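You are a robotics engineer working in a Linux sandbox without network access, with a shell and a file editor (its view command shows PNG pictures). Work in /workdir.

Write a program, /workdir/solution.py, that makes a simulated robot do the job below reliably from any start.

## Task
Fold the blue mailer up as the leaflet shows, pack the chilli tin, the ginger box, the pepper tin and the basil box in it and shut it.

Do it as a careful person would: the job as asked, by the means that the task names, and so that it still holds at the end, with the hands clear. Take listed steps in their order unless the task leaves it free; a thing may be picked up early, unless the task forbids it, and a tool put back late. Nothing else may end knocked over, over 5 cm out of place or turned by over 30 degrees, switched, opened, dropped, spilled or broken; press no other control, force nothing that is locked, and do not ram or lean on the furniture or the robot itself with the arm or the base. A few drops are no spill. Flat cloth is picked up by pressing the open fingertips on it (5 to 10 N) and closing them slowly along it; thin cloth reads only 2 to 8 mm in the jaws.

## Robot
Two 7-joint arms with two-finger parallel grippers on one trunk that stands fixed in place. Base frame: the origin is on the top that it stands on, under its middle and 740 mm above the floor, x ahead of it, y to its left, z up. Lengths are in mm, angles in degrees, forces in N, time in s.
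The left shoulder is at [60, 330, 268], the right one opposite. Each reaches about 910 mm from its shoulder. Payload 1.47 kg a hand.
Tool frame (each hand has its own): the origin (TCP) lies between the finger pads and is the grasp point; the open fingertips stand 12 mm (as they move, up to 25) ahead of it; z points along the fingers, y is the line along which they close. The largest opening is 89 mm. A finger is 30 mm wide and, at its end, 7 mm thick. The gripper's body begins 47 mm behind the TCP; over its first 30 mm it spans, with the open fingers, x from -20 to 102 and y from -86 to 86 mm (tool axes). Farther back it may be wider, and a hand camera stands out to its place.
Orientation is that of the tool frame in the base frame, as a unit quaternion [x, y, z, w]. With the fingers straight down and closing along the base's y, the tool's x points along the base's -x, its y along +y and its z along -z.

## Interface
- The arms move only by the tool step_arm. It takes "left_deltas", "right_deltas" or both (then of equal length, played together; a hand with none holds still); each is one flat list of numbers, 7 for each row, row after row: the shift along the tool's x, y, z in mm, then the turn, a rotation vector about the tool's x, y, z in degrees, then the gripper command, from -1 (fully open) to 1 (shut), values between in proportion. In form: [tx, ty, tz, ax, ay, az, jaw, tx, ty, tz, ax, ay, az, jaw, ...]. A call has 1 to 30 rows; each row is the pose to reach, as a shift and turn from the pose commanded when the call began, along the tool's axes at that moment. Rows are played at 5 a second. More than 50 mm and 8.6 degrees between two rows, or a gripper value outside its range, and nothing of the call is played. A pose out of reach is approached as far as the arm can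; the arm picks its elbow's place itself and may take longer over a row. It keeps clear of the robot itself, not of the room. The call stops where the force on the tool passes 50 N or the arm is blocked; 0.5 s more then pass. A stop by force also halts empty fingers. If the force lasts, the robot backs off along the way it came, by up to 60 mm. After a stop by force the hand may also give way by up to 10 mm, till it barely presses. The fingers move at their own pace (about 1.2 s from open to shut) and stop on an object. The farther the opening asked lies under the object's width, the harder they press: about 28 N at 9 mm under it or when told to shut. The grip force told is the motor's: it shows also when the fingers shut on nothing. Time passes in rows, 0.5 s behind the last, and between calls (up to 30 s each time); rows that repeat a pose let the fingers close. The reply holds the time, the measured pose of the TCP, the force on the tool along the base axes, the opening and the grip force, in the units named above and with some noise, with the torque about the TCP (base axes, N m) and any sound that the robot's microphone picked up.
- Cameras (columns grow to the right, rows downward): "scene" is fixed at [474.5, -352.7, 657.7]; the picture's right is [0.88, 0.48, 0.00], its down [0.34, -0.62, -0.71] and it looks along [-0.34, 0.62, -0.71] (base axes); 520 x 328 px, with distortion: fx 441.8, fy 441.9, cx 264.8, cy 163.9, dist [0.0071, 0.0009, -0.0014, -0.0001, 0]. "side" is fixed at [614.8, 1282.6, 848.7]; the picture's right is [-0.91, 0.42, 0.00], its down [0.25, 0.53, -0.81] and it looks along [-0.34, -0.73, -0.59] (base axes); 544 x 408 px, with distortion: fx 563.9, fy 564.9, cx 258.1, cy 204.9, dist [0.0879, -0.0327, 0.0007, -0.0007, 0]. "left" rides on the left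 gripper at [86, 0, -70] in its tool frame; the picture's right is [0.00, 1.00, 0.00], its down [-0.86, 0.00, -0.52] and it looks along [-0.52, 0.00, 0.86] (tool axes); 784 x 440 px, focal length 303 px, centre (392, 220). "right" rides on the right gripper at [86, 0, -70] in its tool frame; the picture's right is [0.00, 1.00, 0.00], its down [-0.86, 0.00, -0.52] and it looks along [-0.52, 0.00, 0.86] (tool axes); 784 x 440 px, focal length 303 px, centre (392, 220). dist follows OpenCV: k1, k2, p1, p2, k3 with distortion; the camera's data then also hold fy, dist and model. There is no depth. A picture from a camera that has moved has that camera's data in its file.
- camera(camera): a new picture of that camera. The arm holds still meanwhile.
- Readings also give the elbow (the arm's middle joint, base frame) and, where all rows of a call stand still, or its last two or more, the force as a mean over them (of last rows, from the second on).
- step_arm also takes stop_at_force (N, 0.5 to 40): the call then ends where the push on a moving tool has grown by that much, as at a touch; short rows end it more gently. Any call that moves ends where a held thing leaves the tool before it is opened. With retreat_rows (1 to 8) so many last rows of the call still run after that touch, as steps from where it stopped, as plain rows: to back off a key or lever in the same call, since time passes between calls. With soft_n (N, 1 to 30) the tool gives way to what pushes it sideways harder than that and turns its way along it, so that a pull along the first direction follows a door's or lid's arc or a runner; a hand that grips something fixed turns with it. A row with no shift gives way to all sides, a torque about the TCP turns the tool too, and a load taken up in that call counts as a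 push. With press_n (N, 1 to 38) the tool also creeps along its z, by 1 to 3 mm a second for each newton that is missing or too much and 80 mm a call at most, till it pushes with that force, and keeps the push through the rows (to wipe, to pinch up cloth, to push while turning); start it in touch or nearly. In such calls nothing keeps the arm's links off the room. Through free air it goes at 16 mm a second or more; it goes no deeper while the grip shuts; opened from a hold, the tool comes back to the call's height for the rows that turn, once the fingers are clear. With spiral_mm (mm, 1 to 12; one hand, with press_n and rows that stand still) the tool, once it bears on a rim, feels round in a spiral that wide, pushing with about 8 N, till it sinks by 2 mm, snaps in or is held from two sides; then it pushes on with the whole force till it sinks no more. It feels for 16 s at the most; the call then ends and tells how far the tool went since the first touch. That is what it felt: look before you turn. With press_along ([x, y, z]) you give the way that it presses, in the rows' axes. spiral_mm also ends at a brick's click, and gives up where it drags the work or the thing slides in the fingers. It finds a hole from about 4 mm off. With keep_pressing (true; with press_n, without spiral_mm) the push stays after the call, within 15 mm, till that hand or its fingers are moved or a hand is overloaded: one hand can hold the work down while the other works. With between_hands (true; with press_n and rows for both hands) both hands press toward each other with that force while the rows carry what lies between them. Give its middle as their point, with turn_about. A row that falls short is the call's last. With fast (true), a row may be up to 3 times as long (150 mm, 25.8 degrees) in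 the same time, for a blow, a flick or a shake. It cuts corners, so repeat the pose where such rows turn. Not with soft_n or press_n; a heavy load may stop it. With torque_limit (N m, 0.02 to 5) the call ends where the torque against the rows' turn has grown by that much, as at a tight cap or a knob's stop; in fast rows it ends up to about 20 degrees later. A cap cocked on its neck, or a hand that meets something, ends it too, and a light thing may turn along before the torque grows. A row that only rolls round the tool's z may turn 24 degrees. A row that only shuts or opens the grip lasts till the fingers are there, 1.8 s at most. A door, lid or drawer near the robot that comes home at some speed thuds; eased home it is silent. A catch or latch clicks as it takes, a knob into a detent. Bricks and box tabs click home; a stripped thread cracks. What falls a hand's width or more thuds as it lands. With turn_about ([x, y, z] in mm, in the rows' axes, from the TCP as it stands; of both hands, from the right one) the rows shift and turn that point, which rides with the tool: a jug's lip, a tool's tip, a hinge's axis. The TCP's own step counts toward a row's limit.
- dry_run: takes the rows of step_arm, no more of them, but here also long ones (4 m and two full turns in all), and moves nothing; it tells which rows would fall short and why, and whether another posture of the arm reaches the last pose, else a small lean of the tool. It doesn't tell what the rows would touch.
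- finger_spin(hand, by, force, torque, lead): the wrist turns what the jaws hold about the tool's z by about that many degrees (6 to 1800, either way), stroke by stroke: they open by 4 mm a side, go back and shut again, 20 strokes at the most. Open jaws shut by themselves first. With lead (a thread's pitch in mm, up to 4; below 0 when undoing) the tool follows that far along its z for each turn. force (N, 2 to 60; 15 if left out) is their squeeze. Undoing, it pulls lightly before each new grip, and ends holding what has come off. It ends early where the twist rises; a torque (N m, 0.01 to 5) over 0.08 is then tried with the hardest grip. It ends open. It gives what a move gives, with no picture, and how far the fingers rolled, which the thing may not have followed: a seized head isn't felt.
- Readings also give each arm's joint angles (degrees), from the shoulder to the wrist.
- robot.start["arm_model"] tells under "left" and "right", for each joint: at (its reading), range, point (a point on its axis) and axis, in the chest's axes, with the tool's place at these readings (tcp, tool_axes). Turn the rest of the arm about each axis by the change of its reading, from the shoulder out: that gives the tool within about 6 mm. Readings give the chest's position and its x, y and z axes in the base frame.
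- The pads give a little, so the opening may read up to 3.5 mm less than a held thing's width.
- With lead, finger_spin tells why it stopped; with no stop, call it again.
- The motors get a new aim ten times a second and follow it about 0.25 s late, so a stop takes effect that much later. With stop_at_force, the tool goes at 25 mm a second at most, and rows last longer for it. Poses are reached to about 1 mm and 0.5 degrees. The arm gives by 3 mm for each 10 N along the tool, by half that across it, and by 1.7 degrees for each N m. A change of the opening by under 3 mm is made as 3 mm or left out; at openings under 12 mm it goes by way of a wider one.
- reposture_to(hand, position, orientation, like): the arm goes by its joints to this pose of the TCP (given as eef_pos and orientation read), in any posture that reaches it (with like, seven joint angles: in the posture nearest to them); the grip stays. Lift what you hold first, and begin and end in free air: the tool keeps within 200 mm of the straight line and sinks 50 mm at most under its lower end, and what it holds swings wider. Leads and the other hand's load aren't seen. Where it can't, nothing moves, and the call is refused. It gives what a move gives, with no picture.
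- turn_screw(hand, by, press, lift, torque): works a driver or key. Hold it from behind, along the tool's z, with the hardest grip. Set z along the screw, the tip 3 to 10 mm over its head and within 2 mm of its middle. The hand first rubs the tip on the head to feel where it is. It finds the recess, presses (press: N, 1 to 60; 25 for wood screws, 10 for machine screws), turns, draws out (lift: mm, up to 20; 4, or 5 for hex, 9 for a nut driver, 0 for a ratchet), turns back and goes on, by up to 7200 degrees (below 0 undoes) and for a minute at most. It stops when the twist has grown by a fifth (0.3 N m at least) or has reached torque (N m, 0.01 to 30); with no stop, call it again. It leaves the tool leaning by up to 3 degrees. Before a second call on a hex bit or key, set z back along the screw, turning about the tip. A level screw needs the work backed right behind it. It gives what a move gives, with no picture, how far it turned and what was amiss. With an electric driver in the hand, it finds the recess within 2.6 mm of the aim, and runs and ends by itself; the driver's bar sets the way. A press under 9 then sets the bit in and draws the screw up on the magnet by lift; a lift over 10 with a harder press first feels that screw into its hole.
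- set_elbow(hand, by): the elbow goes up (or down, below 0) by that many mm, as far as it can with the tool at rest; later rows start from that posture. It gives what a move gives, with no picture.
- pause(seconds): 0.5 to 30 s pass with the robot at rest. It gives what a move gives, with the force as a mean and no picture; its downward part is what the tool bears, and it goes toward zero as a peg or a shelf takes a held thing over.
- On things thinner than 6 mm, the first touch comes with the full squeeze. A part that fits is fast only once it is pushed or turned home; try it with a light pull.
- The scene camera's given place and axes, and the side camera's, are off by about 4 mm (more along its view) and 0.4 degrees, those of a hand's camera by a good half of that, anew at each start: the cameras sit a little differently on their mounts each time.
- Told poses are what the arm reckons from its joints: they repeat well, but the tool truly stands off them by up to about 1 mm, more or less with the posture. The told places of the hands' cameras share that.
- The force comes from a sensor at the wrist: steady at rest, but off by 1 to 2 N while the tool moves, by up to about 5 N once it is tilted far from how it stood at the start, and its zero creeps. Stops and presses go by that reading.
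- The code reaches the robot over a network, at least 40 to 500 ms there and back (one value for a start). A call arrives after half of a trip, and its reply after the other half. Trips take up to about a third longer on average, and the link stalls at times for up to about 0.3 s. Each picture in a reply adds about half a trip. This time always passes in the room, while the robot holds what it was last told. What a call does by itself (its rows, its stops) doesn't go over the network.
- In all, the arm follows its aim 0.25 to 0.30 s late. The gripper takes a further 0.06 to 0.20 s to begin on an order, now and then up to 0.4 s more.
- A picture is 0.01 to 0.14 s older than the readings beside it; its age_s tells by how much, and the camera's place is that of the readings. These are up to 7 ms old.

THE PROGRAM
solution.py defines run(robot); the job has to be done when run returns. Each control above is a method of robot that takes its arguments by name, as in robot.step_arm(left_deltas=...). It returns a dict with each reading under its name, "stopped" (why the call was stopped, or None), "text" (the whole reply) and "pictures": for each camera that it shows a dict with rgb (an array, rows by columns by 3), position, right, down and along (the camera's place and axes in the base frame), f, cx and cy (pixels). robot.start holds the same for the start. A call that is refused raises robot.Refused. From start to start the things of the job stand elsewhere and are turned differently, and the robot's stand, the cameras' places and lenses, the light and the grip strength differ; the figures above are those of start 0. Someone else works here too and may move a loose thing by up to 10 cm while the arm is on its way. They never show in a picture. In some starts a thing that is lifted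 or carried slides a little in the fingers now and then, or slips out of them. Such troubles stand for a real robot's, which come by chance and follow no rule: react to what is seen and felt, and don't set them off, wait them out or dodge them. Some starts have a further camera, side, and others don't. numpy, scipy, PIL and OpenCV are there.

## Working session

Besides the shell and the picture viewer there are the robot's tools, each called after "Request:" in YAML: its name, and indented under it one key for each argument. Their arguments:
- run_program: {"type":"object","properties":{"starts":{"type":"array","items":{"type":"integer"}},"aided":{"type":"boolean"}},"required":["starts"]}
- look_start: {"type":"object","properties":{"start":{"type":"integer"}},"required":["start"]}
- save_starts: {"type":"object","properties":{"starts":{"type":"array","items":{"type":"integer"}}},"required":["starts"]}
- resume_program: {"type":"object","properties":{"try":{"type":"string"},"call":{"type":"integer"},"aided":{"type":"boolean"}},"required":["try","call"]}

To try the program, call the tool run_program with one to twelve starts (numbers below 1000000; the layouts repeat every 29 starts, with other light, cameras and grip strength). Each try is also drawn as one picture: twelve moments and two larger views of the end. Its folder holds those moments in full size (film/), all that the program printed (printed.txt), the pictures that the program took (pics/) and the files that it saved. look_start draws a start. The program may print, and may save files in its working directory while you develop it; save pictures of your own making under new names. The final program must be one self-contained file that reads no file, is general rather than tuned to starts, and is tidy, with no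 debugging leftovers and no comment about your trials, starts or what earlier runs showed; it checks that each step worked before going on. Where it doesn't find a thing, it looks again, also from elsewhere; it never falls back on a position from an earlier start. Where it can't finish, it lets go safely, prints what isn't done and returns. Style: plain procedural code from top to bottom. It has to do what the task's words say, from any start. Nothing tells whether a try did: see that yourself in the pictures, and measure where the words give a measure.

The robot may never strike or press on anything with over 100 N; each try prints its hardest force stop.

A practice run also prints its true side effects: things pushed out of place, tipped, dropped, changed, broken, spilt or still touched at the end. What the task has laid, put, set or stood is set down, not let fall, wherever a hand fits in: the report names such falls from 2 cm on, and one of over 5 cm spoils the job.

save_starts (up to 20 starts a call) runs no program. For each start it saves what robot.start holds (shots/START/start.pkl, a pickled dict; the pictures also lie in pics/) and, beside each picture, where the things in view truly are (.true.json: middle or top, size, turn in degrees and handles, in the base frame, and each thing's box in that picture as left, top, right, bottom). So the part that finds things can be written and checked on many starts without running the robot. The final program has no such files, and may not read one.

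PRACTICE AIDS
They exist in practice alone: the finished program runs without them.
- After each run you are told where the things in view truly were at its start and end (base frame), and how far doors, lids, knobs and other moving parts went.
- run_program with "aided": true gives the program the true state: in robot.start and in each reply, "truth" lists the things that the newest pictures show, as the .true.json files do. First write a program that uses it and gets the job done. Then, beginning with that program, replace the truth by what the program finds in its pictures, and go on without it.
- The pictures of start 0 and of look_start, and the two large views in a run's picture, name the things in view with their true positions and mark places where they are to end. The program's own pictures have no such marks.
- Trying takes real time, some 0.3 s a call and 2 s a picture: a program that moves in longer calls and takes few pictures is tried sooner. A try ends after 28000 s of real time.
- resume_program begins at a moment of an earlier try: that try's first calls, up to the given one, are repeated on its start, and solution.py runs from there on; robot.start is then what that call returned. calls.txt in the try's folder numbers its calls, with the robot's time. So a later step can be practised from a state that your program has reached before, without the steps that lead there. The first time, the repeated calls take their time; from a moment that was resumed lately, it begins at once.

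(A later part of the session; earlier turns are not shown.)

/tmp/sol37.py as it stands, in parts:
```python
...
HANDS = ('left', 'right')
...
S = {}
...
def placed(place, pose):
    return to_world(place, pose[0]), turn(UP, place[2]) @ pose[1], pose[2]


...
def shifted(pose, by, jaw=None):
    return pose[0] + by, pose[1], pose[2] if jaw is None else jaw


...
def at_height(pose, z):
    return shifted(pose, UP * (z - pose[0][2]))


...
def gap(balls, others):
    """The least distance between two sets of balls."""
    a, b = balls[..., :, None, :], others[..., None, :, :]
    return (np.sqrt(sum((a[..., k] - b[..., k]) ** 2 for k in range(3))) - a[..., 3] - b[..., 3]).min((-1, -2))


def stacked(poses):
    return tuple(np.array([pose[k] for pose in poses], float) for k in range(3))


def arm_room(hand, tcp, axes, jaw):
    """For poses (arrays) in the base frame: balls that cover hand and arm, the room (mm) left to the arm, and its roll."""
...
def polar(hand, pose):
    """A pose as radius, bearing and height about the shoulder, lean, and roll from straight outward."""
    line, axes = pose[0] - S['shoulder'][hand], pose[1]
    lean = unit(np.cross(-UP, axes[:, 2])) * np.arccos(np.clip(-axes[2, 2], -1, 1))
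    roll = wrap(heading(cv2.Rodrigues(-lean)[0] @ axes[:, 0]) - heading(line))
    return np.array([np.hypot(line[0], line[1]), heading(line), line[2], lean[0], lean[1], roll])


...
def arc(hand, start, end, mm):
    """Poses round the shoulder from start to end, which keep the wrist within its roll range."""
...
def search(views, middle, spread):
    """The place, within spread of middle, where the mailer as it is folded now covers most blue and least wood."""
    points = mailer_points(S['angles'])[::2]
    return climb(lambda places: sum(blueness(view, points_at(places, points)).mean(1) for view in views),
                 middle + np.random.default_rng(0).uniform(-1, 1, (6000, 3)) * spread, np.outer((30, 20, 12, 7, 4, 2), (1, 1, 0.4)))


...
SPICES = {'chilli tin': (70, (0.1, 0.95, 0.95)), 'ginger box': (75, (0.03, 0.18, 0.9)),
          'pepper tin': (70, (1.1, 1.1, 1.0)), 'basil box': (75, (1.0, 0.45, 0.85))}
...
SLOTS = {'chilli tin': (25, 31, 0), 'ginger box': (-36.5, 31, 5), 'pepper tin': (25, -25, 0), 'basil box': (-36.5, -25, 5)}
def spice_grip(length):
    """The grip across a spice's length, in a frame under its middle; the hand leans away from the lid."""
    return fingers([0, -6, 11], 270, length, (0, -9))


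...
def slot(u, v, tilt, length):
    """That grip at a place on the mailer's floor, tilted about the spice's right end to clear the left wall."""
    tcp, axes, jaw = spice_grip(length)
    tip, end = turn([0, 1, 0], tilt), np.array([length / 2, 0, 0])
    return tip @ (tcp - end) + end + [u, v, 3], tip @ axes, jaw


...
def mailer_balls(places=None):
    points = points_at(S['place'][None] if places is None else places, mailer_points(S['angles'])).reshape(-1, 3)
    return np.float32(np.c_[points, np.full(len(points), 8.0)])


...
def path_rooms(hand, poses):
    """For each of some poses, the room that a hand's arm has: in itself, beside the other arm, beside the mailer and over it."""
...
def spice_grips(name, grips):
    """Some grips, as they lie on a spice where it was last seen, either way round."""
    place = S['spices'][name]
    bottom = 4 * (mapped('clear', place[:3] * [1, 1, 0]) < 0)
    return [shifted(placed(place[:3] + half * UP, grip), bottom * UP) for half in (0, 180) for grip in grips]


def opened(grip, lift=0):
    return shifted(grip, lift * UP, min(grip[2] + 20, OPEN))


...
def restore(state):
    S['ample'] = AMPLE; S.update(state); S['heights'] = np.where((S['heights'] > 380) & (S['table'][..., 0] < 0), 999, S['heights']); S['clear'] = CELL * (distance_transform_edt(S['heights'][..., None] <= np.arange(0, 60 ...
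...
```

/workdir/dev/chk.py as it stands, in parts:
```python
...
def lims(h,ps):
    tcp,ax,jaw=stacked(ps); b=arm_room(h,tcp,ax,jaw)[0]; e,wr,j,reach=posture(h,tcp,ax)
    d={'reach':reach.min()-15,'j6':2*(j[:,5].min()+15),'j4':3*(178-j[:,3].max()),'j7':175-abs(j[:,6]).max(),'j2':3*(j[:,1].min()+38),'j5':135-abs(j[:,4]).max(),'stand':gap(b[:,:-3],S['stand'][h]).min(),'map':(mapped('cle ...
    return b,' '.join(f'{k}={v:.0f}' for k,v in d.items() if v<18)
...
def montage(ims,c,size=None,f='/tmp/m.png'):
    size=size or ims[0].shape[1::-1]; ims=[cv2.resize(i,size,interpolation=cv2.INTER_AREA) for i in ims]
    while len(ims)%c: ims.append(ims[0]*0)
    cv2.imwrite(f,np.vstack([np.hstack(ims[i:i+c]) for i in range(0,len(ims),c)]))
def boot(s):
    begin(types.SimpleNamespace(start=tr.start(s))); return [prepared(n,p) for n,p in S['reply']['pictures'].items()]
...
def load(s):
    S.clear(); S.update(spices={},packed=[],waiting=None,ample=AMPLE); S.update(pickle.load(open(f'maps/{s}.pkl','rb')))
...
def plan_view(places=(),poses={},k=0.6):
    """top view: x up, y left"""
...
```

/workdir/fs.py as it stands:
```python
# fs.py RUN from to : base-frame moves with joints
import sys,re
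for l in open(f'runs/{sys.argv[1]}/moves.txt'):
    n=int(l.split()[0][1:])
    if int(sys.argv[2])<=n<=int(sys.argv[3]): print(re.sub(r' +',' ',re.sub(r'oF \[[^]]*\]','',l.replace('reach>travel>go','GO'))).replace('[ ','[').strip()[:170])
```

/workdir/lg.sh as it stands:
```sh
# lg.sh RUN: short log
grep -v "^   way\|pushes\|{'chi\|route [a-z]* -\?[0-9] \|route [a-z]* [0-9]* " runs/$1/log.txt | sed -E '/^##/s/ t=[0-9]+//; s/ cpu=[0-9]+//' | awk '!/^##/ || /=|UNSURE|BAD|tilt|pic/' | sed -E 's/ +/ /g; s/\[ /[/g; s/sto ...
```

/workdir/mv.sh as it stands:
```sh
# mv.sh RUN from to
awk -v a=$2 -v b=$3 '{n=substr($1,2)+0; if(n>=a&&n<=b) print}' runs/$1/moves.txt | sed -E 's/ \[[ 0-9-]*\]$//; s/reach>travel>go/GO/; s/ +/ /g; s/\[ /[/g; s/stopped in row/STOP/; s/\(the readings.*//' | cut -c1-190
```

```bash
cd /workdir && sh mv.sh 067_start4 42 54 | cut -c1-140; sh mv.sh 067_start6 55 66 | cut -c1-140;  sh mv.sh 067_start1 42 56 | cut -c1-140; sh mv.sh 067_start3 294 302 | cut -c1-140;  sh mv.sh 067_start3 320 326 | cut -c1-140
```

```text
 #43 t=82 r press_down>GO tip [-45.6 44.1 28. ] F [-0.3 0.3 -0.1] oF [-0.5 -0. 0.5] op 0.0 g20 
 #44 t=84 r press_down tip [-43.8 44.1 2.2] F [-5.9 0.6 14.5] oF [-0.4 0.1 0.6] op 0.0 g22 
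 #45 t=86 r press_down>lean_on tip [-43.9 44.1 2.1] F [-5.1 0.2 19. ] oF [-0.3 0.1 0.5] op 0.0 g22 
 #46 t=87 r press_down>lean_on tip [-43.8 44.1 2.1] F [-1.2 -0.1 18.6] oF [-0.3 0. 0.4] op 0.0 g22 
 #47 t=89 r press_down>bear_down tip [-43.7 44.1 2.1] F [-3.4 -0.2 23. ] oF [-0.2 0.1 0.5] op 0.0 g22 
 #48 t=91 l lift_edge>touch_table>GO tip [28.4 -144.5 20.5] F [-0.4 0.4 -0.3] oF [-3.3 -0.2 22.9] op 0.0 g23 
 #49 t=94 l lift_edge>touch_table tip [28. -145. -1.] F [-0.4 0.4 0.7] oF [-3.5 -0.1 23. ] op 0.0 g22 STOP 9 (left hand): force 
 #50 t=96 l lift_edge tip [28.6 -137.9 1.1] F [2.5 -8.3 0.2] oF [-3.2 0. 22.8] op 0.0 g22 
 #51 t=98 l lift_edge tip [28.8 -134.4 2.8] F [0.2 -0. 0.2] oF [-1. 0.4 1.1] op 0.0 g22 STOP 5 (right hand): the force on the tool passed it
 #52 t=99 l rise tip [28.9 -133.8 144.6] F [-0.6 -0.2 0.4] oF [-0.5 0.4 0.5] op 0.0 g21 
 #53 t=100 r let_go tip [-43.8 47. 18.6] F [-0.5 0.6 0. ] oF [-0.2 0.3 -0.1] op 0.0 g20 
 #54 t=102 r rise tip [-45.3 45.9 144.3] F [-0.1 0.9 0. ] oF [-0.4 0.2 0.1] op 0.0 g20 
 #55 t=98 r press_down>GO tip [-45.1 43.6 28. ] F [-0.2 0.1 0.1] oF [0.3 0.1 -0.1] op 0.0 g21 
 #56 t=100 r press_down tip [-43.7 44.4 2.5] F [-6. -1.9 15.2] oF [0.4 -0.1 -0.2] op 0.0 g22 
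 #57 t=101 r press_down>lean_on tip [-43.7 44.4 2.4] F [-3.9 -2.4 19.2] oF [0.3 0.1 0. ] op 0.0 g22 
 #58 t=102 r press_down>lean_on tip [-43.7 44.4 2.4] F [-1.6 -0.5 19.3] oF [0.3 -0.1 0. ] op 0.0 g22 
 #59 t=104 r press_down>bear_down tip [-43.7 44.4 2.4] F [-2.6 -0.7 21.7] oF [0.3 0.2 -0.1] op 0.0 g22 
 #60 t=106 l lift_edge>touch_table>GO tip [27.9 -144.5 20.6] F [0.3 0.2 -0.3] oF [-2.5 -0.9 21.7] op 0.0 g23 
 #61 t=108 l lift_edge>touch_table tip [28.1 -145. -0.4] F [0.1 0.1 0.2] oF [-2.3 -0.8 21.5] op 0.0 g23 STOP 8 (left hand): force 
 #62 t=110 l lift_edge tip [28.2 -138.4 1.1] F [3.4 -8.3 -0.1] oF [-3.3 -1.3 23.7] op 0.0 g22 
 #63 t=112 l lift_edge tip [28.5 -137.6 1.5] F [0.5 0.1 -0.1] oF [-0.8 -0. 2.1] op 0.0 g22 STOP 3 (right hand): the force on the tool passed
 #64 t=113 l rise tip [28.7 -137.3 144.4] F [0.1 -0.2 -0.4] oF [0.2 -0.3 1.3] op 0.0 g22 
 #65 t=114 r let_go tip [-44.4 45.8 19.7] F [-0.3 0.2 -0.2] oF [0.2 0.1 0.1] op 0.0 g21 
 #66 t=115 r rise tip [-43.8 45.8 145.1] F [-0.2 0.2 -0.2] oF [0.1 0.2 0. ] op 0.0 g20 
 #42 t=77 l prepare>push>touch_table tip [39.7 -136.9 -0.6] F [-0.2 -0.1 0. ] oF [-0.3 0. -0.3] op 0.0 g18 STOP 8 (left hand): force 
 #43 t=79 l prepare>push tip [51.9 -95.2 2.1] F [-0.6 -2.1 5. ] oF [-0.3 0.1 -0.5] op 0.0 g18 
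 #44 t=80 l prepare>push tip [39.8 -137. 20. ] F [-0.1 0. -0.2] oF [-0.4 0.1 -0.4] op 0.0 g18 
 #45 t=82 l prepare>push>rise tip [39.9 -136.6 145.2] F [-0.2 -0.1 -0.3] oF [-0.3 0.2 -0.4] op 0.0 g18 
 #50 t=86 r press_down>GO>swing tip [-44.7 44.3 54.2] F [-0.3 -0.1 -0.3] oF [-0. -0.1 -0.1] op 0.0 g21 
 #51 t=87 r press_down>GO tip [-45.1 43.4 28.6] F [-0.1 -0.4 -0.2] oF [-0. -0.1 -0.2] op 0.0 g21 
 #56 t=89 r press_down>GO tip [-45.1 44. 28.4] F [-0.2 -0.1 -0.1] oF [-0. -0.2 -0.2] op 0.0 g21 
 #295 t=525 l roll_in>seat_tabs tip [99.4 14.6 20.7] F [0.1 7.1 22.4] oF [0.3 -0.5 -0.5] op 9.2 g18 
 #296 t=526 l roll_in>seat_tabs>lean_on tip [99.4 14.5 20.6] F [-0.3 1.8 19.7] oF [0.1 -0.6 -0.3] op 9.2 g19 
 #297 t=528 l roll_in>seat_tabs>lean_on tip [99.5 13.1 16.9] F [-0.8 5.2 25.8] oF [0.1 -0.3 -0.2] op 9.6 g13 
 #298 t=530 l roll_in>seat_tabs>lean_on tip [99.4 11.6 14.7] F [0.1 -1.4 17.4] oF [-0. -0.4 -0.7] op 9.6 g14 
 #299 t=531 l roll_in>seat_tabs>lean_on tip [99.3 10.4 11. ] F [0.5 4.6 17.4] oF [1.2 -0.1 0.4] op 9.6 g14 STOP 4 (left hand): the force on 
 #300 t=533 l set_jaw tip [99.5 9.2 15.5] F [-0.1 0.6 3.4] oF [0.5 0.1 0.3] op 60.1 
 #301 t=534 l rise tip [99.3 9. 149.6] F [-0.1 0. -0.9] oF [0.4 0.2 0.2] op 60.1 
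 #302 t=536 r set_jaw tip [-102.6 2.6 64.7] F [0.2 -0. 0. ] oF [-0.1 -0.2 -0.7] op 60.1 
 #320 t=575 l roll_in>seat_tabs tip [99.2 13.3 19.5] F [-0.2 4.7 17.2] oF [0.1 -0.1 0.2] op 9.6 g13 
 #321 t=577 l roll_in>seat_tabs>lean_on tip [99.6 12.8 17.3] F [-1.7 2. 17.4] oF [0.2 -0.1 0.6] op 9.6 g13 
 #322 t=578 l roll_in>seat_tabs>lean_on tip [99. 11.7 14.4] F [0.4 4.1 31.2] oF [0.5 -0.3 0.4] op 9.6 g13 
 #323 t=579 l roll_in>seat_tabs>lean_on tip [99.3 9.9 12.8] F [0.9 3.1 28.8] oF [0.4 -0.2 0.3] op 9.6 g12 
 #324 t=581 l roll_in>seat_tabs>lean_on tip [99.5 9.2 11.9] F [-0. 0.6 0.1] oF [0.2 0.1 0.1] op 9.6 g12 STOP 3 (left hand): the force on the
 #325 t=583 l set_jaw tip [99.5 7.4 15.8] F [-0.6 0.9 3.9] oF [0.4 -0.2 0.2] op 60.1 
 #326 t=584 l rise tip [99.5 6.5 149.6] F [0.1 -0.2 -0.4] oF [0.3 0.2 0.2] op 60.1 
```

```bash
cd /workdir && sh lg.sh 067_start3 200 | awk '/^== 266/,/^== .*raise_strip/' | sed -E 's/ (back|front|lbe|lfe|rbe|rfe|lo|lt|li)=[0-9.\/-]+//g' | cut -c1-150; sh mv.sh 067_start3 284 294 | cut -c1-150; for s in 1 4 5 6 10 15 24 27; do echo $s $(grep -c seat_tabs runs/067_start$s/moves.txt) $(grep click runs/067_start$s/moves.txt | awk '{print $1,$4}' | sed 's/roll_in//g') ; done
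```

```text
== 266 t=480 roll_first_wall 1
 plan 28 left (([-102, 3.1, 79.5]), 180) [0 0]
## 272 see25 [-0.3 -0.6 0.2] ri=15/32
## 279 see26 [-0.8 -0.3 -0. ]
## 285 see27 [-1.2 -0.2 0. ]
PEEK flat 294 ([314.0, 221.0, 2.0], 93.0, 0) ri=121.4 ro=90.4 rt=58.0
 #299 t=531 l roll_in>seat_tabs>lean_on tip [99.3 10.4 11. ] F [0.5 4.6 17.4] oF [1.2 -0.1 0.4] op 9.6 g14 STOP 4 (left hand): the force on the tool p
roll first wall: STOP 4 (left hand): the force on the tool passed its limit at 60 N 
== 305 t=542 roll_first_wall 1 1
## 309 see28 [-1.2 -0.7 -0.1] lid=-4/-1 ro=90/90 rt=56/93 ri=56/86
 plan 24 left (([-102, 3.1, 79.5]), 180) [0 0]
## 314 see29 [-1. 0.1 -0.2] rt=56/93 ri=56/86
PEEK flat 319 ([307.0, 216.0, 2.0], 90.0, 0) ri=87.9 ro=89.8 rt=92.6
 #324 t=581 l roll_in>seat_tabs>lean_on tip [99.5 9.2 11.9] F [-0. 0.6 0.1] oF [0.2 0.1 0.1] op 9.6 g12 STOP 3 (left hand): the force on the tool pass
roll first wall: STOP 3 (left hand): the force on the tool passed its limit at 50 N 
== 328 t=587 roll_first_wall 2 1
## 332 see30 [-1.5 -1.1 0.1] lid=-4/-1 ro=89/90 rt=55/93 ri=55/86
 plan 24 left (([-102, 3.1, 79.5]), 180) [0 0]
## 337 see31 [-1.5 -0.5 0.1] rt=55/93 ri=55/86
PEEK flat 342 ([307.0, 215.0, 2.0], 90.0, 0) ri=87.7 ro=89.8 rt=92.7
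PEEK flat 351 ([303.0, 215.0, 2.0], 90.0, 0) ri=87.6 ro=89.6 rt=92.9
PEEK flat 360 ([302.0, 215.0, 2.0], 90.0, 0) ri=87.6 ro=89.7 rt=92.8
## 373 see32 [-1.8 -0.3 0.6] ro=89/90 rt=80/93 ri=100/87
## 377 see33 [-1.8 -0.4 0.6]
== 377 t=651 raise_strip -1
 #286 t=506 l roll_in>GO tip [70.4 -89.4 150.9] F [0.4 0.1 -0.4] oF [-0.8 -0.7 15.9] op 71.9 
 #287 t=509 l roll_in>GO>swing tip [215. 12. 153.6] F [-0. -0.2 -0.9] oF [-0.8 -0.6 15.7] op 71.9 
 #288 t=510 l roll_in>GO tip [214.8 14.3 90.4] F [0.2 0.1 -1. ] oF [-0.4 -1. 15.4] op 54.1 
 #289 t=513 l roll_in tip [117. 14.3 98.4] F [1.3 -0.4 -0.4] oF [-0.3 -0.9 15.2] op 53.5 
 #290 t=515 l roll_in tip [94.4 13.7 72.7] F [0.6 -0.7 2.4] oF [0.2 0.3 15.3] op 47.2 
 #291 t=517 r roll_in>bear_down tip [-100.1 1.9 43.6] F [1.1 0.4 5.8] oF [0.2 -1.8 1.3] op 21.1 
 #292 t=522 l roll_in tip [100.9 14.4 20.8] F [4.5 0.5 2.6] oF [-0.5 -0.6 4.9] op 9.9 g20 
 #293 t=523 r roll_in>let_go tip [-102.6 3. 60.2] F [0.1 0.1 0.1] oF [1.3 0. 1.4] op 20.1 
1 4 #349 >seat_tabs #420 >seat_tabs
4 15 #351 >seat_tabs>lean_on #395 >seat_tabs
5 14 #417 >seat_tabs>lean_on #461 >seat_tabs
6 16 #406 >seat_tabs>lean_on #451 >seat_tabs
10 5 #409 >seat_tabs>lean_on #460 >seat_tabs
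15 12 #507 >seat_tabs>lean_on #563 >seat_tabs>lean_on
24 15 #377 >seat_tabs>lean_on #430 >seat_tabs
27 6 #297 >seat_tabs>lean_on #368 >seat_tabs
```

```bash
cd /workdir && python - <<'E'
import glob,re
for d in sorted(glob.glob('runs/06[67]_start*')):
    out=[]
    for l in open(d+'/moves.txt'):
        if 'seat_tabs' in l:
            m=re.search(r'tip \[([^]]*)\] F \[([^]]*)\].*op ([\d.]+)',l); t=list(map(float,m[1].split())); F=list(map(float,m[2].split()))
            out.append(('' if 'lean' in l else '|')+f"{t[2]:.1f}/{F[2]:.0f}"+'*'*l.count('click'))
    if out: print(d[5:],' '.join(out)[:230])
E
grep -n "def straddling" -A14 dev/strokes.py
```

```text
066_start1 |18.7/16 |17.9/22 |16.5/32 |16.0/35 |15.8/37 |12.5/27** |21.1/0 |22.4/20 |21.9/21** |20.8/-0
066_start6 |18.7/15 |17.7/22 |16.9/27 |15.5/35 |13.8/32 |12.2/31 |21.6/2 |20.8/22 |20.5/20 |16.8/24 |15.4/34 |14.9/37 |12.7/27 |21.3/1 |16.8/12 |15.6/18 |13.8/30 |13.2/35 |13.1/35 |12.0/33 |21.0/1
066_start7 |18.5/15 |17.3/20 |15.6/28** |20.7/-0 |20.3/15** |20.8/0
066_start8 |18.8/17 |17.8/21 |16.7/30 |15.6/37 |15.5/36 |14.3/29 |20.6/-0 |18.0/12 |17.4/26 |16.2/30 |14.5/30** |21.1/0 |20.1/14** |20.4/-0
067_start1 |18.7/15** |21.0/-0 |19.5/16** |21.0/-0
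067_start10 |18.3/12 15.7/20** |20.5/1 |18.2/12** |21.3/1
067_start15 |21.6/15 19.4/14 17.9/29 17.5/32 16.9/37 13.4/29** |20.5/-1 |20.2/14 18.7/18 16.4/26 14.8/28** |20.9/0
067_start24 |18.6/17 17.3/19 15.9/34 15.6/36 15.4/36 14.1/26 |21.0/-1 |17.9/17 17.8/24 16.9/30 15.4/35 14.0/28** |21.1/0 |20.4/16** |20.5/-1
067_start27 |19.7/7 19.6/14 17.8/21** |20.9/-0 |20.7/14** |21.4/-0
067_start3 |20.7/22 20.6/20 16.9/26 14.7/17 11.0/17** |19.5/17 17.3/17 14.4/31 12.8/29 11.9/0 |18.9/17 16.8/18 15.1/29 14.0/35 12.9/39 12.1/25 |20.8/-1 |20.2/22 20.2/22 17.8/25 15.0/32 13.4/32 12.0/30 |20.6/-1 |17.6/13 15.7/20 13.7/30 13.4/3
067_start4 |18.3/14 16.9/21 15.2/32 14.6/35 14.7/35 13.1/31 |21.1/-1 |20.1/20 19.7/21 16.8/23 14.4/47 12.9/17** |20.5/-0 |19.4/13** |21.6/-1
067_start5 |18.4/14 17.2/22 16.4/28 15.6/34 15.5/34 14.3/29 |21.0/-0 |18.2/12 17.4/23 16.3/30 15.2/31** |21.1/-0 |18.2/12** |20.7/-0
067_start6 |18.6/17 18.1/20 16.4/30 15.8/36 15.7/34 14.8/30 |20.6/1 |18.0/13 17.7/27 17.2/29 16.5/35 16.2/33 12.8/26** |20.9/1 |18.3/13** |20.8/0
80:def straddling(s, inner, outer, z, rock=0):
81-    """Fingers on either side of a side wall. The hand leans forward, so that its palm can reach the wall's rim."""
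82-    return fingers([s * (inner + outer) / 2, 14, z], 270, outer - inner, (s * rock, -29))
83-
84-
85-def roll_strokes(s):
86-    """The inner finger strokes the raised strip down over the ears, the outer one keeps the outer wall upright."""
87-    tips = [(188, 242, 90), (150, 204, 94), (110, 164, 100), (90, 144, 98), (78, 128, 91), (73, 122, 82), (71, 118, 72), (68, 112, 63),
88-            (66, 107, 54), (69, 106, 44), (72, 106, 34), (74, 106, 21), (80, 106, 21), (86, 106, 21), (92, 106, 21), (99, 99, 21)]
89-    return [[straddling(s, *tip) for tip in tips]]
90-
91-
92-def catch_stroke(s, outer):
93-    """The fingers gather up a side wall that has sprung back half rolled."""
94-    stroke = [straddling(s, 57 + 55 * cos(angle), 109 + 55 * cos(angle), 16 + 55 * sin(angle), 28) for angle in np.linspace(outer - 14, 84, 5)]
```

```bash
cd /workdir && for r in 5 10 28 ; do n=$(grep -A3 "fell short" runs/067_start$r/log.txt | grep -m1 "^==" | awk '{print $2}'); echo $r $n; python fs.py 067_start$r $((n-14)) $((n-2)); done; sh lg.sh 067_start5 | grep -B3 -A8 "does not lie" | cut -c1-170; sh lg.sh 067_start27 | awk '/pack/,0' | head -14 | cut -c1-150
```

```text
5 56
#42 t=74 r press_down>lean_on tip [-43.7 42.6 2. ] F [-4.8 2.9 20.5] op 0.0 g21 [68 16 3 134 -2 28 -34]
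#43 t=75 r press_down>lean_on tip [-43.7 42.6 2.1] F [-2.3 1. 20.5] op 0.0 g22 [68 16 3 134 -2 28 -34]
#44 t=77 r press_down>bear_down tip [-43.6 42.6 2. ] F [-3. 1.7 22.6] op 0.0 g22 [68 16 3 134 -2 28 -34]
#45 t=81 l lift_edge>touch_table>GO>swing tip [28. -144.7 54.8] F [-0. -0.4 0.3] op 0.0 g22 [19 -12 1 158 0 34 37]
#46 t=82 l lift_edge>touch_table>GO tip [27.8 -145.1 21.4] F [0. -0.5 -0.1] op 0.0 g23 [19 -5 1 159 0 26 37]
#47 t=84 l lift_edge>touch_table tip [28.1 -145.1 -0.9] F [0.1 -0.3 0.4] op 0.0 g23 stopped in row 9 (left hand): force [18 -1 1 159 0 21 38]
#48 t=86 l lift_edge tip [28.1 -140. 0.7] F [1.6 -6.7 0.1] op 0.0 g22 [19 -2 2 160 0 21 39]
#49 t=91 l lift_edge tip [28.3 -72.9 37.7] F [-0. -0.4 0. ] op 0.0 g22 [24 -20 6 169 4 31 44]
#50 t=92 l rise tip [28.5 -72.5 144.9] F [0.1 0.1 -0.2] op 0.0 g23 [24 -38 5 160 4 58 44]
#51 t=94 r let_go tip [-48.6 46. 20.1] F [0.1 -0. 0.1] op 0.0 g23 [67 13 3 135 -1 31 -35]
#52 t=94 r rise tip [-48.8 46.6 144.5] F [-0.1 0.1 0. ] op 0.0 g23 [66 -1 5 129 0 52 -36]
#53 t=96 l watch>go>swing tip [110.8 -256.1 195.2] F [0. -0.2 -0.1] op 0.0 g23 [0 -16 0 135 0 61 88]
#54 t=97 l watch>go tip [110.2 -255.9 195.4] F [0.1 -0.3 -0.1] op 0.0 g23 [0 -16 0 135 0 61 88]
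10 664
#653 t=891 l go_ahead>let_go tip [-71.8 -90.7 28.2] F [0.5 0.2 0.2] op 72.0 [70 5 1 144 0 29 68]
#654 t=892 l go_ahead>let_go>rise tip [-71.4 -90. 105.8] F [0.4 -0.1 -0.2] op 72.0 [69 -5 2 141 0 43 68]
#655 t=894 l go_ahead>travel>make_way>watch>go tip [-71.8 -90.4 276. ] F [0.4 0.3 -0.4] op 72.0 [70 -16 1 123 0 73 68]
#656 t=897 l go_ahead>travel>make_way>watch>go>swing tip [159.6 220.1 275.9] F [0.4 0. 0.1] op 72.0 [11 -19 0 125 0 74 108]
#657 t=898 l go_ahead>travel>make_way>watch>go tip [158.9 220.2 201.4] F [0.4 -0.1 -0.3] op 72.0 [10 -16 1 135 0 61 108]
#658 t=899 r go_ahead>travel>go tip [241.2 -164.8 269.5] F [0.8 0. 0.4] op 0.0 g20 [20 -1 3 107 0 73 4]
#659 t=902 r go_ahead>travel>go>swing tip [-161.8 99. 271.4] F [0.1 0. 0.1] op 0.0 g20 [87 1 5 105 -16 76 -83]
#660 t=902 r go_ahead>travel>go tip [-162.7 99.2 254.3] F [-0.3 -0. 0.4] op 0.0 g20 [87 1 6 107 -16 73 -82]
#661 t=904 l watch>go tip [80.4 231.8 201.1] F [0.6 0.2 -0.2] op 72.0 [7 -33 4 148 2 64 124]
#662 t=905 r watch>go tip [-162.1 98.7 271.4] F [0.2 0. 0.7] op 0.0 g20 [86 1 6 105 -16 76 -83]
28 60
#48 t=103 r prepare>push>make_way>watch>go>swing tip [398.5 82.4 195.5] F [-0.1 -0.4 -0.3] op 0.0 g21 [0 -16 0 135 0 61 -7]
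#49 t=104 r prepare>push>make_way>watch>go tip [398.1 82.7 195.4] F [-0.2 -0.4 -0.3] op 0.0 g21 [0 -16 0 135 0 61 -7]
#50 t=108 r prepare>push>touch_table>reach>travel>make_way>watch>go tip [450.9 -198.8 194.9] F [-0. -0.6 0.1] op 0.0 g22 [-25 -36 -20 148 -12 66 -10]
#51 t=109 l prepare>push>touch_table>GO tip [21.5 368.8 320.2] F [0.1 -0.2 -0.3] op 0.0 g21 [25 -15 2 113 0 81 134]
#52 t=116 l prepare>push>touch_table>GO>swing tip [212.4 -69.7 320. ] F [-0. 0.3 -0.1] op 0.0 g20 [74 43 7 34 -5 101 -150]
#53 t=118 l prepare>push>touch_table>GO tip [212.8 -70.2 207.6] F [-0.1 -0.2 -0.1] op 0.0 g20 [75 34 2 69 -1 76 -151]
#54 t=121 l watch>go tip [212.6 -70.7 271.1] F [0. -0.3 -0.1] op 0.0 g20 [75 35 3 56 -2 88 -151]
#55 t=123 l watch>go>swing tip [132.9 -28.8 269.6] F [0. -0.1 0. ] op 0.0 g20 [72 13 5 89 -1 77 -151]
#56 t=127 l watch>go>swing tip [-48.6 453.7 319.8] F [0.1 -0.1 -0.3] op 0.0 g20 [13 -19 -1 116 0 82 0]
#57 t=129 l watch>go>swing tip [22.6 508.4 319.8] F [-0.2 0.1 -0.1] op 0.0 g21 [13 -1 -1 99 0 82 0]
#58 t=130 l watch>go tip [22.5 508.4 319.7] F [-0.3 -0.2 -0.1] op 0.0 g20 [13 -1 -1 99 0 82 0]
## 585 pic217 basil box [246.9 665. -0. 22.5] 0.76 (([-0.1, 0, -0. ]), 11.0, 0) in box [590.4 168.1] -76
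 in fingers [-1.6 3.6 -2.1] 0.75
## 606 pic223 basil box [282.2 10.4 76. 24.2] 0.28 (([-2.8, 0.4, 0. ]), 14.0, 0) in box [-36.5 -23.6] 0
pack: the basil box does not lie in the mailer
== 609 t=860 pack 1 basil box
## 613 see49 [0.1 0.7 0.1] front=90/90 back=91/89 lid=-4/-1 rfe=90 rbe=90 ro=91/90 rt=90/81 ri=90/98 lfe=90 lbe=90 lo=90 lt=90/82 li=90
## 643 pic237 basil box [286.1 10.7 76.3 25.7] 0.7 (([1.1, 0.7, 0.3]), 14.0, 0) in box [-34.5 -27.1] 0
== 643 t=903 fold_wing 1
 plan 19 left (([-64, 64, 218.]), 180) [1]
 ahead left -30
## 691 see55 [-0.1 0.6 -0. ] rw=87/82
== 691 t=984 fold_wing -1
== 375 t=694 pack chilli tin
 pick rooms -5 -5
 plan 23 left None [0]
## 379 pic156 chilli tin [272. 52.3 146. 26.2] 0.92 (([-0, 0.3, -1. ]), 15.0, 0) in box [215.7 136.7] 52
 in fingers [-0.2 0.7 -0.9] 0.88
## 399 pic162 chilli tin [382.8 -102.4 93.6 25.4] 0.85 (([0.8, 0.6, -0.4]), 14.0, 0) in box [51.5 36.8] -1
== 399 t=738 pack ginger box
pack: the ginger box is out of reach
== 402 t=743 pack 1 ginger box
## 406 see37 [0.1 -0.1 -0.2] front=91 back=88 flap=5/1 rfe=90 rbe=90/90 ro=91/90 rt=90/80 ri=90 lfe=90/90 lbe=90/90 lo=90/90 lt=74/81 li=90/98
pack: the ginger box is out of reach
== 408 t=755 pack 2 ginger box
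## 412 see38 [-0.4 -0.2 -0.2] front=91 back=89 flap=5 rfe=90 rbe=90/90 ro=91/90 rt=90/80 ri=90 lfe=90/90 lbe=90/90 lo=91/90 lt=66/81 li=90/98
pack: the ginger box is out of reach
```

```bash
cd /workdir && export OMP_NUM_THREADS=1 && sed -n 60,91p dev/chk.py | cut -c1-140 | grep def; cat >> dev/chk.py <<'E'

def state_at(run,n):
    D=pickle.load(open(f'runs/{run}/dbg.pkl','rb')); boot(int(run.split('start')[1])%29)
    restore(dict([x for x in D['notes'] if x[0]<=n][-1][3],**D['map'])); return D
E
cat > /tmp/a.py <<'E'
exec(open('dev/chk.py').read())
ims=[]
for run,n in (('067_start27',399),('067_start15',570),('067_start11',153)):
    state_at(run,n); ims.append(plan_view([S['place']],S['aim']))
    if n<200: break
    for name in S['spices']:
        print(name[:3],end=' ')
        for h in HANDS:
            for g in spice_grips(name,[spice_grip(SPICES[name][0])]):
                B,t=lims(h,[opened(g,60)]); b2=arm_room(h,*stacked([opened(g)]))[0]
                print(h[0],t,'st%.0f m%.0f'%(gap(b2[0,:-5],S['stand'][h]),gap(np.vstack([B[0],b2[0]]),mailer_balls())),end=' | ')
        print()
montage(ims,3)
E
python /tmp/a.py
```

```text
def setpose(n,p):
def load(s):
    def __init__(s,name):
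    def view(s,k):
    def at(s,i):
def plan_view(places=(),poses={},k=0.6):
gin l map=-27 st82 m27 | l map=-27 st62 m46 | r map=-27 st82 m27 | r j7=1 map=-27 st62 m46 | 
pep l map=-27 st40 m71 | l map=-17 st36 m95 | r map=-27 st40 m71 | r j4=10 j7=4 j2=10 stand=-3 map=-17 st-9 m95 | 
bas l map=9 st47 m114 | l stand=-26 map=15 st-3 m144 | r j2=10 stand=17 map=-3 st4 m114 | r j4=-32 j7=8 j2=-104 stand=-73 map=-60 st-91 m144 | 
chi l j4=-19 j2=-84 stand=-52 map=-62 st-75 m187 | l j4=-16 j2=-75 stand=-47 map=-50 st-69 m210 | r stand=-5 map=5 st7 m142 | r stand=-2 map=10 st-13 m150 | 
gin l j4=-4 j2=-41 stand=-27 map=-3 st-44 m142 | l j4=-23 j2=-89 stand=-59 map=-62 st-80 m156 | r map=-3 st34 m128 | r stand=5 map=-5 st9 m141 | 
pep l j2=15 map=9 st9 m128 | l j4=-12 j2=-46 stand=-40 map=-12 st-53 m130 | r map=9 st87 m116 | r map=9 st33 m125 | 
bas l map=-5 st71 m152 | l j4=15 j2=17 stand=5 map=-5 st-2 m140 | r map=-5 st145 m101 | r map=-5 st84 m110 | 
```

View /tmp/m.png

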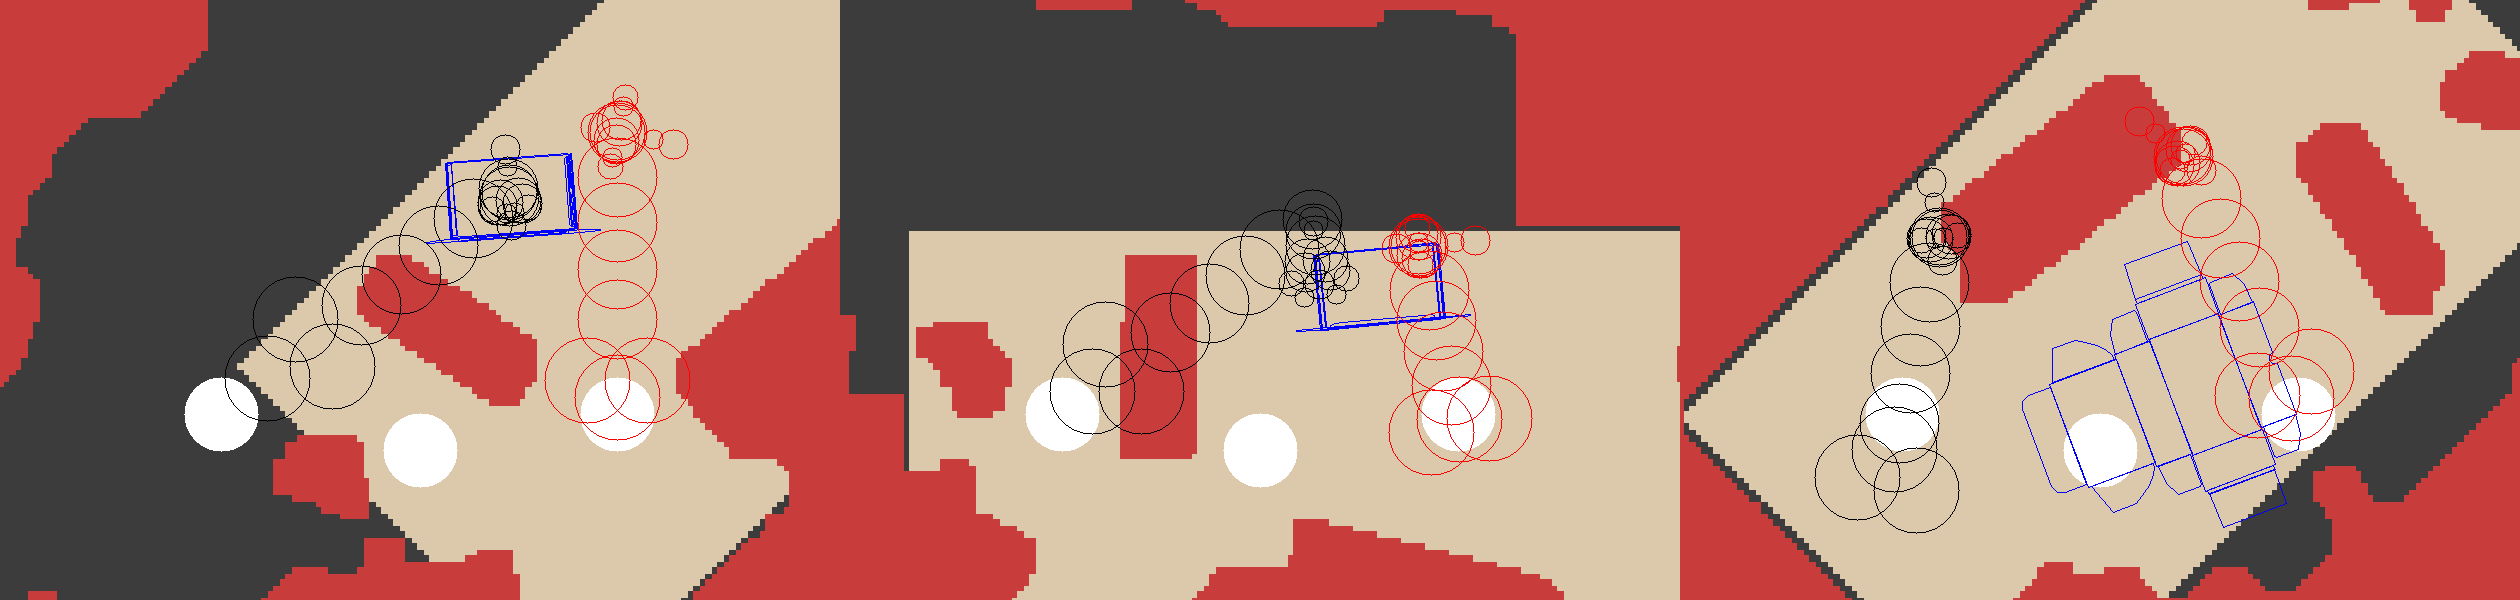

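```bash
cd /workdir && export OMP_NUM_THREADS=1 && python - <<'E'
import pickle,numpy as np
D=pickle.load(open('runs/067_start11/dbg.pkl','rb'))
last=None
for e in D['sees']:
    l=e['truth'].get('mailer leaflet'); p=tuple(np.round(e['got'][0]))
    if last is None or np.abs(np.subtract(p,last)).max()>3: print(e['n'],[int(x) for x in p],l and (l['centre'][:2],l['yaw']))
    last=p
print(D['sees'][0]['truth']['mailer leaflet'])
E
grep "pushes" runs/067_start11/log.txt | tr -s ' ' | tr '\n' ';' | cut -c1-1500; echo; python fs.py 067_start11 34 145 | awk '{split($0,a,"F \\["); split(a[2],f,/[] ]+/); if (f[1]^2+f[2]^2+f[3]^2>6) print}' | cut -c1-150
```

```text
33 [112, -209, -46] ([442.0, 63.0], -52.0)
49 [77, -194, -15] ([442.0, 63.0], -52.0)
63 [60, -193, -6] ([442.0, 63.0], -52.0)
79 [76, -117, 26] ([442.0, 63.0], -52.0)
93 [79, -101, 33] ([442.0, 63.0], -52.0)
108 [66, -81, 40] ([442.0, 63.0], -52.0)
126 [111, -135, 39] ([442.0, 63.0], -52.0)
143 [109, -176, 21] ([442.0, 63.0], -52.0)
{'name': 'mailer leaflet', 'centre': [442.0, 63.0, 133.0], 'size': [420.0, 193.0, 265.0], 'yaw': -52.0, 'tilt': 0, 'foot_top_z': [0.0, 265.0]}
 pushes 0 1 1079 [ 111.6 -208.8 -46. ] 27; pushes 1 14 836 [ 36.4 -135.5 -42.4] 27; pushes 2 103 636 [ 48.1 -153.8 -77.2] 28; pushes 3 260 682 [ 13.9 -161.6 -77.2] 30; pushes 4 257 650 [ 29.2 -164.2 -85.9] 32; pushes 5 159 454 [114.1 -80.7 74.4] 33; pushes 6 109 699 [ 130.1 -107.8 59.7] 34; pushes 7 74 688 [104.3 -97.2 85.8] 35; pushes 8 71 713 [110.5 -95.6 77.5] 36; pushes 9 76 843 [ 130. -171.3 -168.6] 37; pushes 10 88 869 [ 127.7 -175.8 -175. ] 38; pushes 11 127 887 [137. -87.8 37.9] 39; pushes 0 1 1286 [ 77.3 -194.1 -14.5] 39; pushes 1 15 792 [ 118.8 -130.5 21.4] 40; pushes 2 67 671 [ 85.1 -121.5 22.5] 40; pushes 3 114 660 [ 79.5 -90.7 34.1] 41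; pushes 4 90 714 [119.5 -89.4 47. ] 42; pushes 5 56 709 [ 118.7 -103.9 62.5] 42; pushes 6 57 751 [ 111.3 -110. 72.7] 43; pushes 7 73 730 [ 30.4 -158.1 -77. ] 43; pushes 8 82 774 [ 50.6 -135.8 -78.7] 44; pushes 9 74 822 [ 5.5 -180.9 -77.6] 45; pushes 10 84 906 [ 50.6 -127.6 -80.7] 45; pushes 11 79 897 [ 106.9 -165.9 -174.1] 46; pushes 0 1 691 [ 76.1 -117.4 26.3] 48; pushes 1 9 650 [ 78. -93. 37.7] 48; pushes 2 24 669 [ 72.4 -112.3 24.1] 49; pushes 3 28 748 [ 53. -106.3 33. ] 49; pushes 4 17 737 [ 69.5 -95.2 40.3] 49; pushes 5 6 847 [ 92.1 -121.9 40.3] 50; pushes 6 4 809 [ 82.2 -95.1 49.5] 50; pushes 7 6 1202 [ 77.1 -169.9 13.6] 50; pushes 8 6 927 [ 80.3 -141.4 22.9] 51; pushes 9 4 899 [ 63.2 -116.3 45.4] 51; pushes 10 1 1419 [ 44.7 -203.7 -11.4] 51; pushes 0 1 626 [ 78.5 -101.5 33. ] 52; pushes 1 8 653 [ 50.6 -119.9 34.1] 52; pushes

#87 t=166 l prepare>push tip [233.2 -1.9 2.6] F [-0.8 -2.6 5.6] op 0.0 g22 [54 11 2 141 0 26 -85]
#110 t=199 l prepare>push>touch_table>GO>swing tip [495. -84.6 269.1] F [-12. -5.6 -0.7] op 0.0 g22 [40 -1 -19 108 -1 73 16]
#137 t=243 l prepare>push tip [184.4 -57.9 2.5] F [1.5 2.4 9.1] op 0.0 g22 [54 17 5 131 -3 30 -101]
```

```bash
cd /workdir && export OMP_NUM_THREADS=1 && awk '/^== 499/,/^== 532/' runs/067_start6/log.txt | tr -s ' ' | cut -c1-170 | grep -v refused; cat > /tmp/a.py <<'E'
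exec(open('dev/chk.py').read())
D=state_at('067_start6',499); print(S['place'])
S['hold']['left']='spice'
a=placed([272,662,60],spice_grip(75)); a2=placed([272,662,240],spice_grip(75)); g=shifted(slot(*SLOTS['ginger box'],75),0,61); b=placed(S['place'],shifted(g,[0,-20-g[0][1],80]))
for s in (a,a2):
  for z in (170,345):
    print(np.int32(polar('left',s)),np.int32(polar('left',b)),z); print(np.int32(path_rooms('left',arc('left',at_height(s,z),at_height(b,z),60)).T))
montage([plan_view([S['place']],dict(S['aim'],left=b))],1)
E
python /tmp/a.py
```

```text
== 499 t=808 cpu=118 pack ginger box
## 503 pic197 ginger box [133.2 523.5 83.3 26.9] 0.9 (array([0.2, 2.5, 0.3]), 15.0, 0) in box [565.7 9.9] -19
 bring out 20 -111 [132.5 522.1 82.7 26.5] [272.5 662.1 60. ] 20.0
 pick rooms 20 -293
 plan 27 left None [0]
## 513 pic198 ginger box [273.2 659.4 60.2 24.4] 0.95 (array([ 1.2, -0.6, 0.2]), 11.0, 0) in box [ 668.1 -156.2] -42
 route left -6 [280.8 655. 345. ] [357.5 386.8 345. ] [-26.7 -19.3 345. ] [292.2 -55.4 345. ]
pack: the left arm fell short
 route left -6 [292.2 -55.4 345. ] [-26.7 -19.3 345. ] [357.5 386.8 345. ] [280.8 655. 345. ]
set down: the left arm fell short
 #529 t=868 l set_down>set_jaw tip [ 62.4 276.5 334.5] F [0.5 0.4 0.7] oF [ 0.2 0.3 -0.4] op 88.9 ['heard: thud']
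== 532 t=872 cpu=122 pack 1 ginger box
[ 265.3  -26.6 1182.5]
[ 394   56 -239    0    0  -86] [ 449  -58 -153    0    0   71] 170
[[ 26  16  10  10  10  10  10  10  10  10  10  10  10  10  16  26]
 [429 428 425 421 417 412 406 361 310 258 206 154 105  64  43  55]
 [477 458 431 399 366 334 302 271 243 218 198 179 159 137  94  47]
 [480 456 423 389 354 318 282 246 212 180 153 130 104  79  63  50]]
[ 394   56 -239    0    0  -86] [ 449  -58 -153    0    0   71] 345
[[ 26  16  10  10  10  10  10  10  10  10  10  10  10  10  16  26]
 [416 419 420 420 419 416 414 371 320 268 216 164 115  73  46  39]
 [525 508 490 471 453 434 410 384 359 330 303 276 247 215 180 147]
 [512 493 473 452 430 401 372 345 321 300 270 239 207 171 132  93]]
[ 393   58 -239    0    0   91] [ 449  -58 -153    0    0   71] 170
[[ 18  10  10  10  10  10  10  10  10  10  10  10  10  10  13  26]
 [430 428 425 423 421 418 416 389 337 284 231 181 126  73  42  55]
 [490 473 454 430 399 366 332 298 263 229 197 168 145 131  93  47]
 [489 471 443 412 378 343 306 268 230 192 155 121  95  74  63  50]]
[ 393   58 -239    0    0   91] [ 449  -58 -153    0    0   71] 345
[[ 18  10  10  10  10  10  10  10  10  10  10  10  10  10  13  26]
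 [411 412 413 416 418 420 422 406 353 301 244 185 127  77  45  39]
 [537 521 504 485 465 443 421 397 367 336 305 270 236 204 174 147]
 [519 502 484 463 442 418 391 361 333 306 274 237 200 164 128  93]]
```

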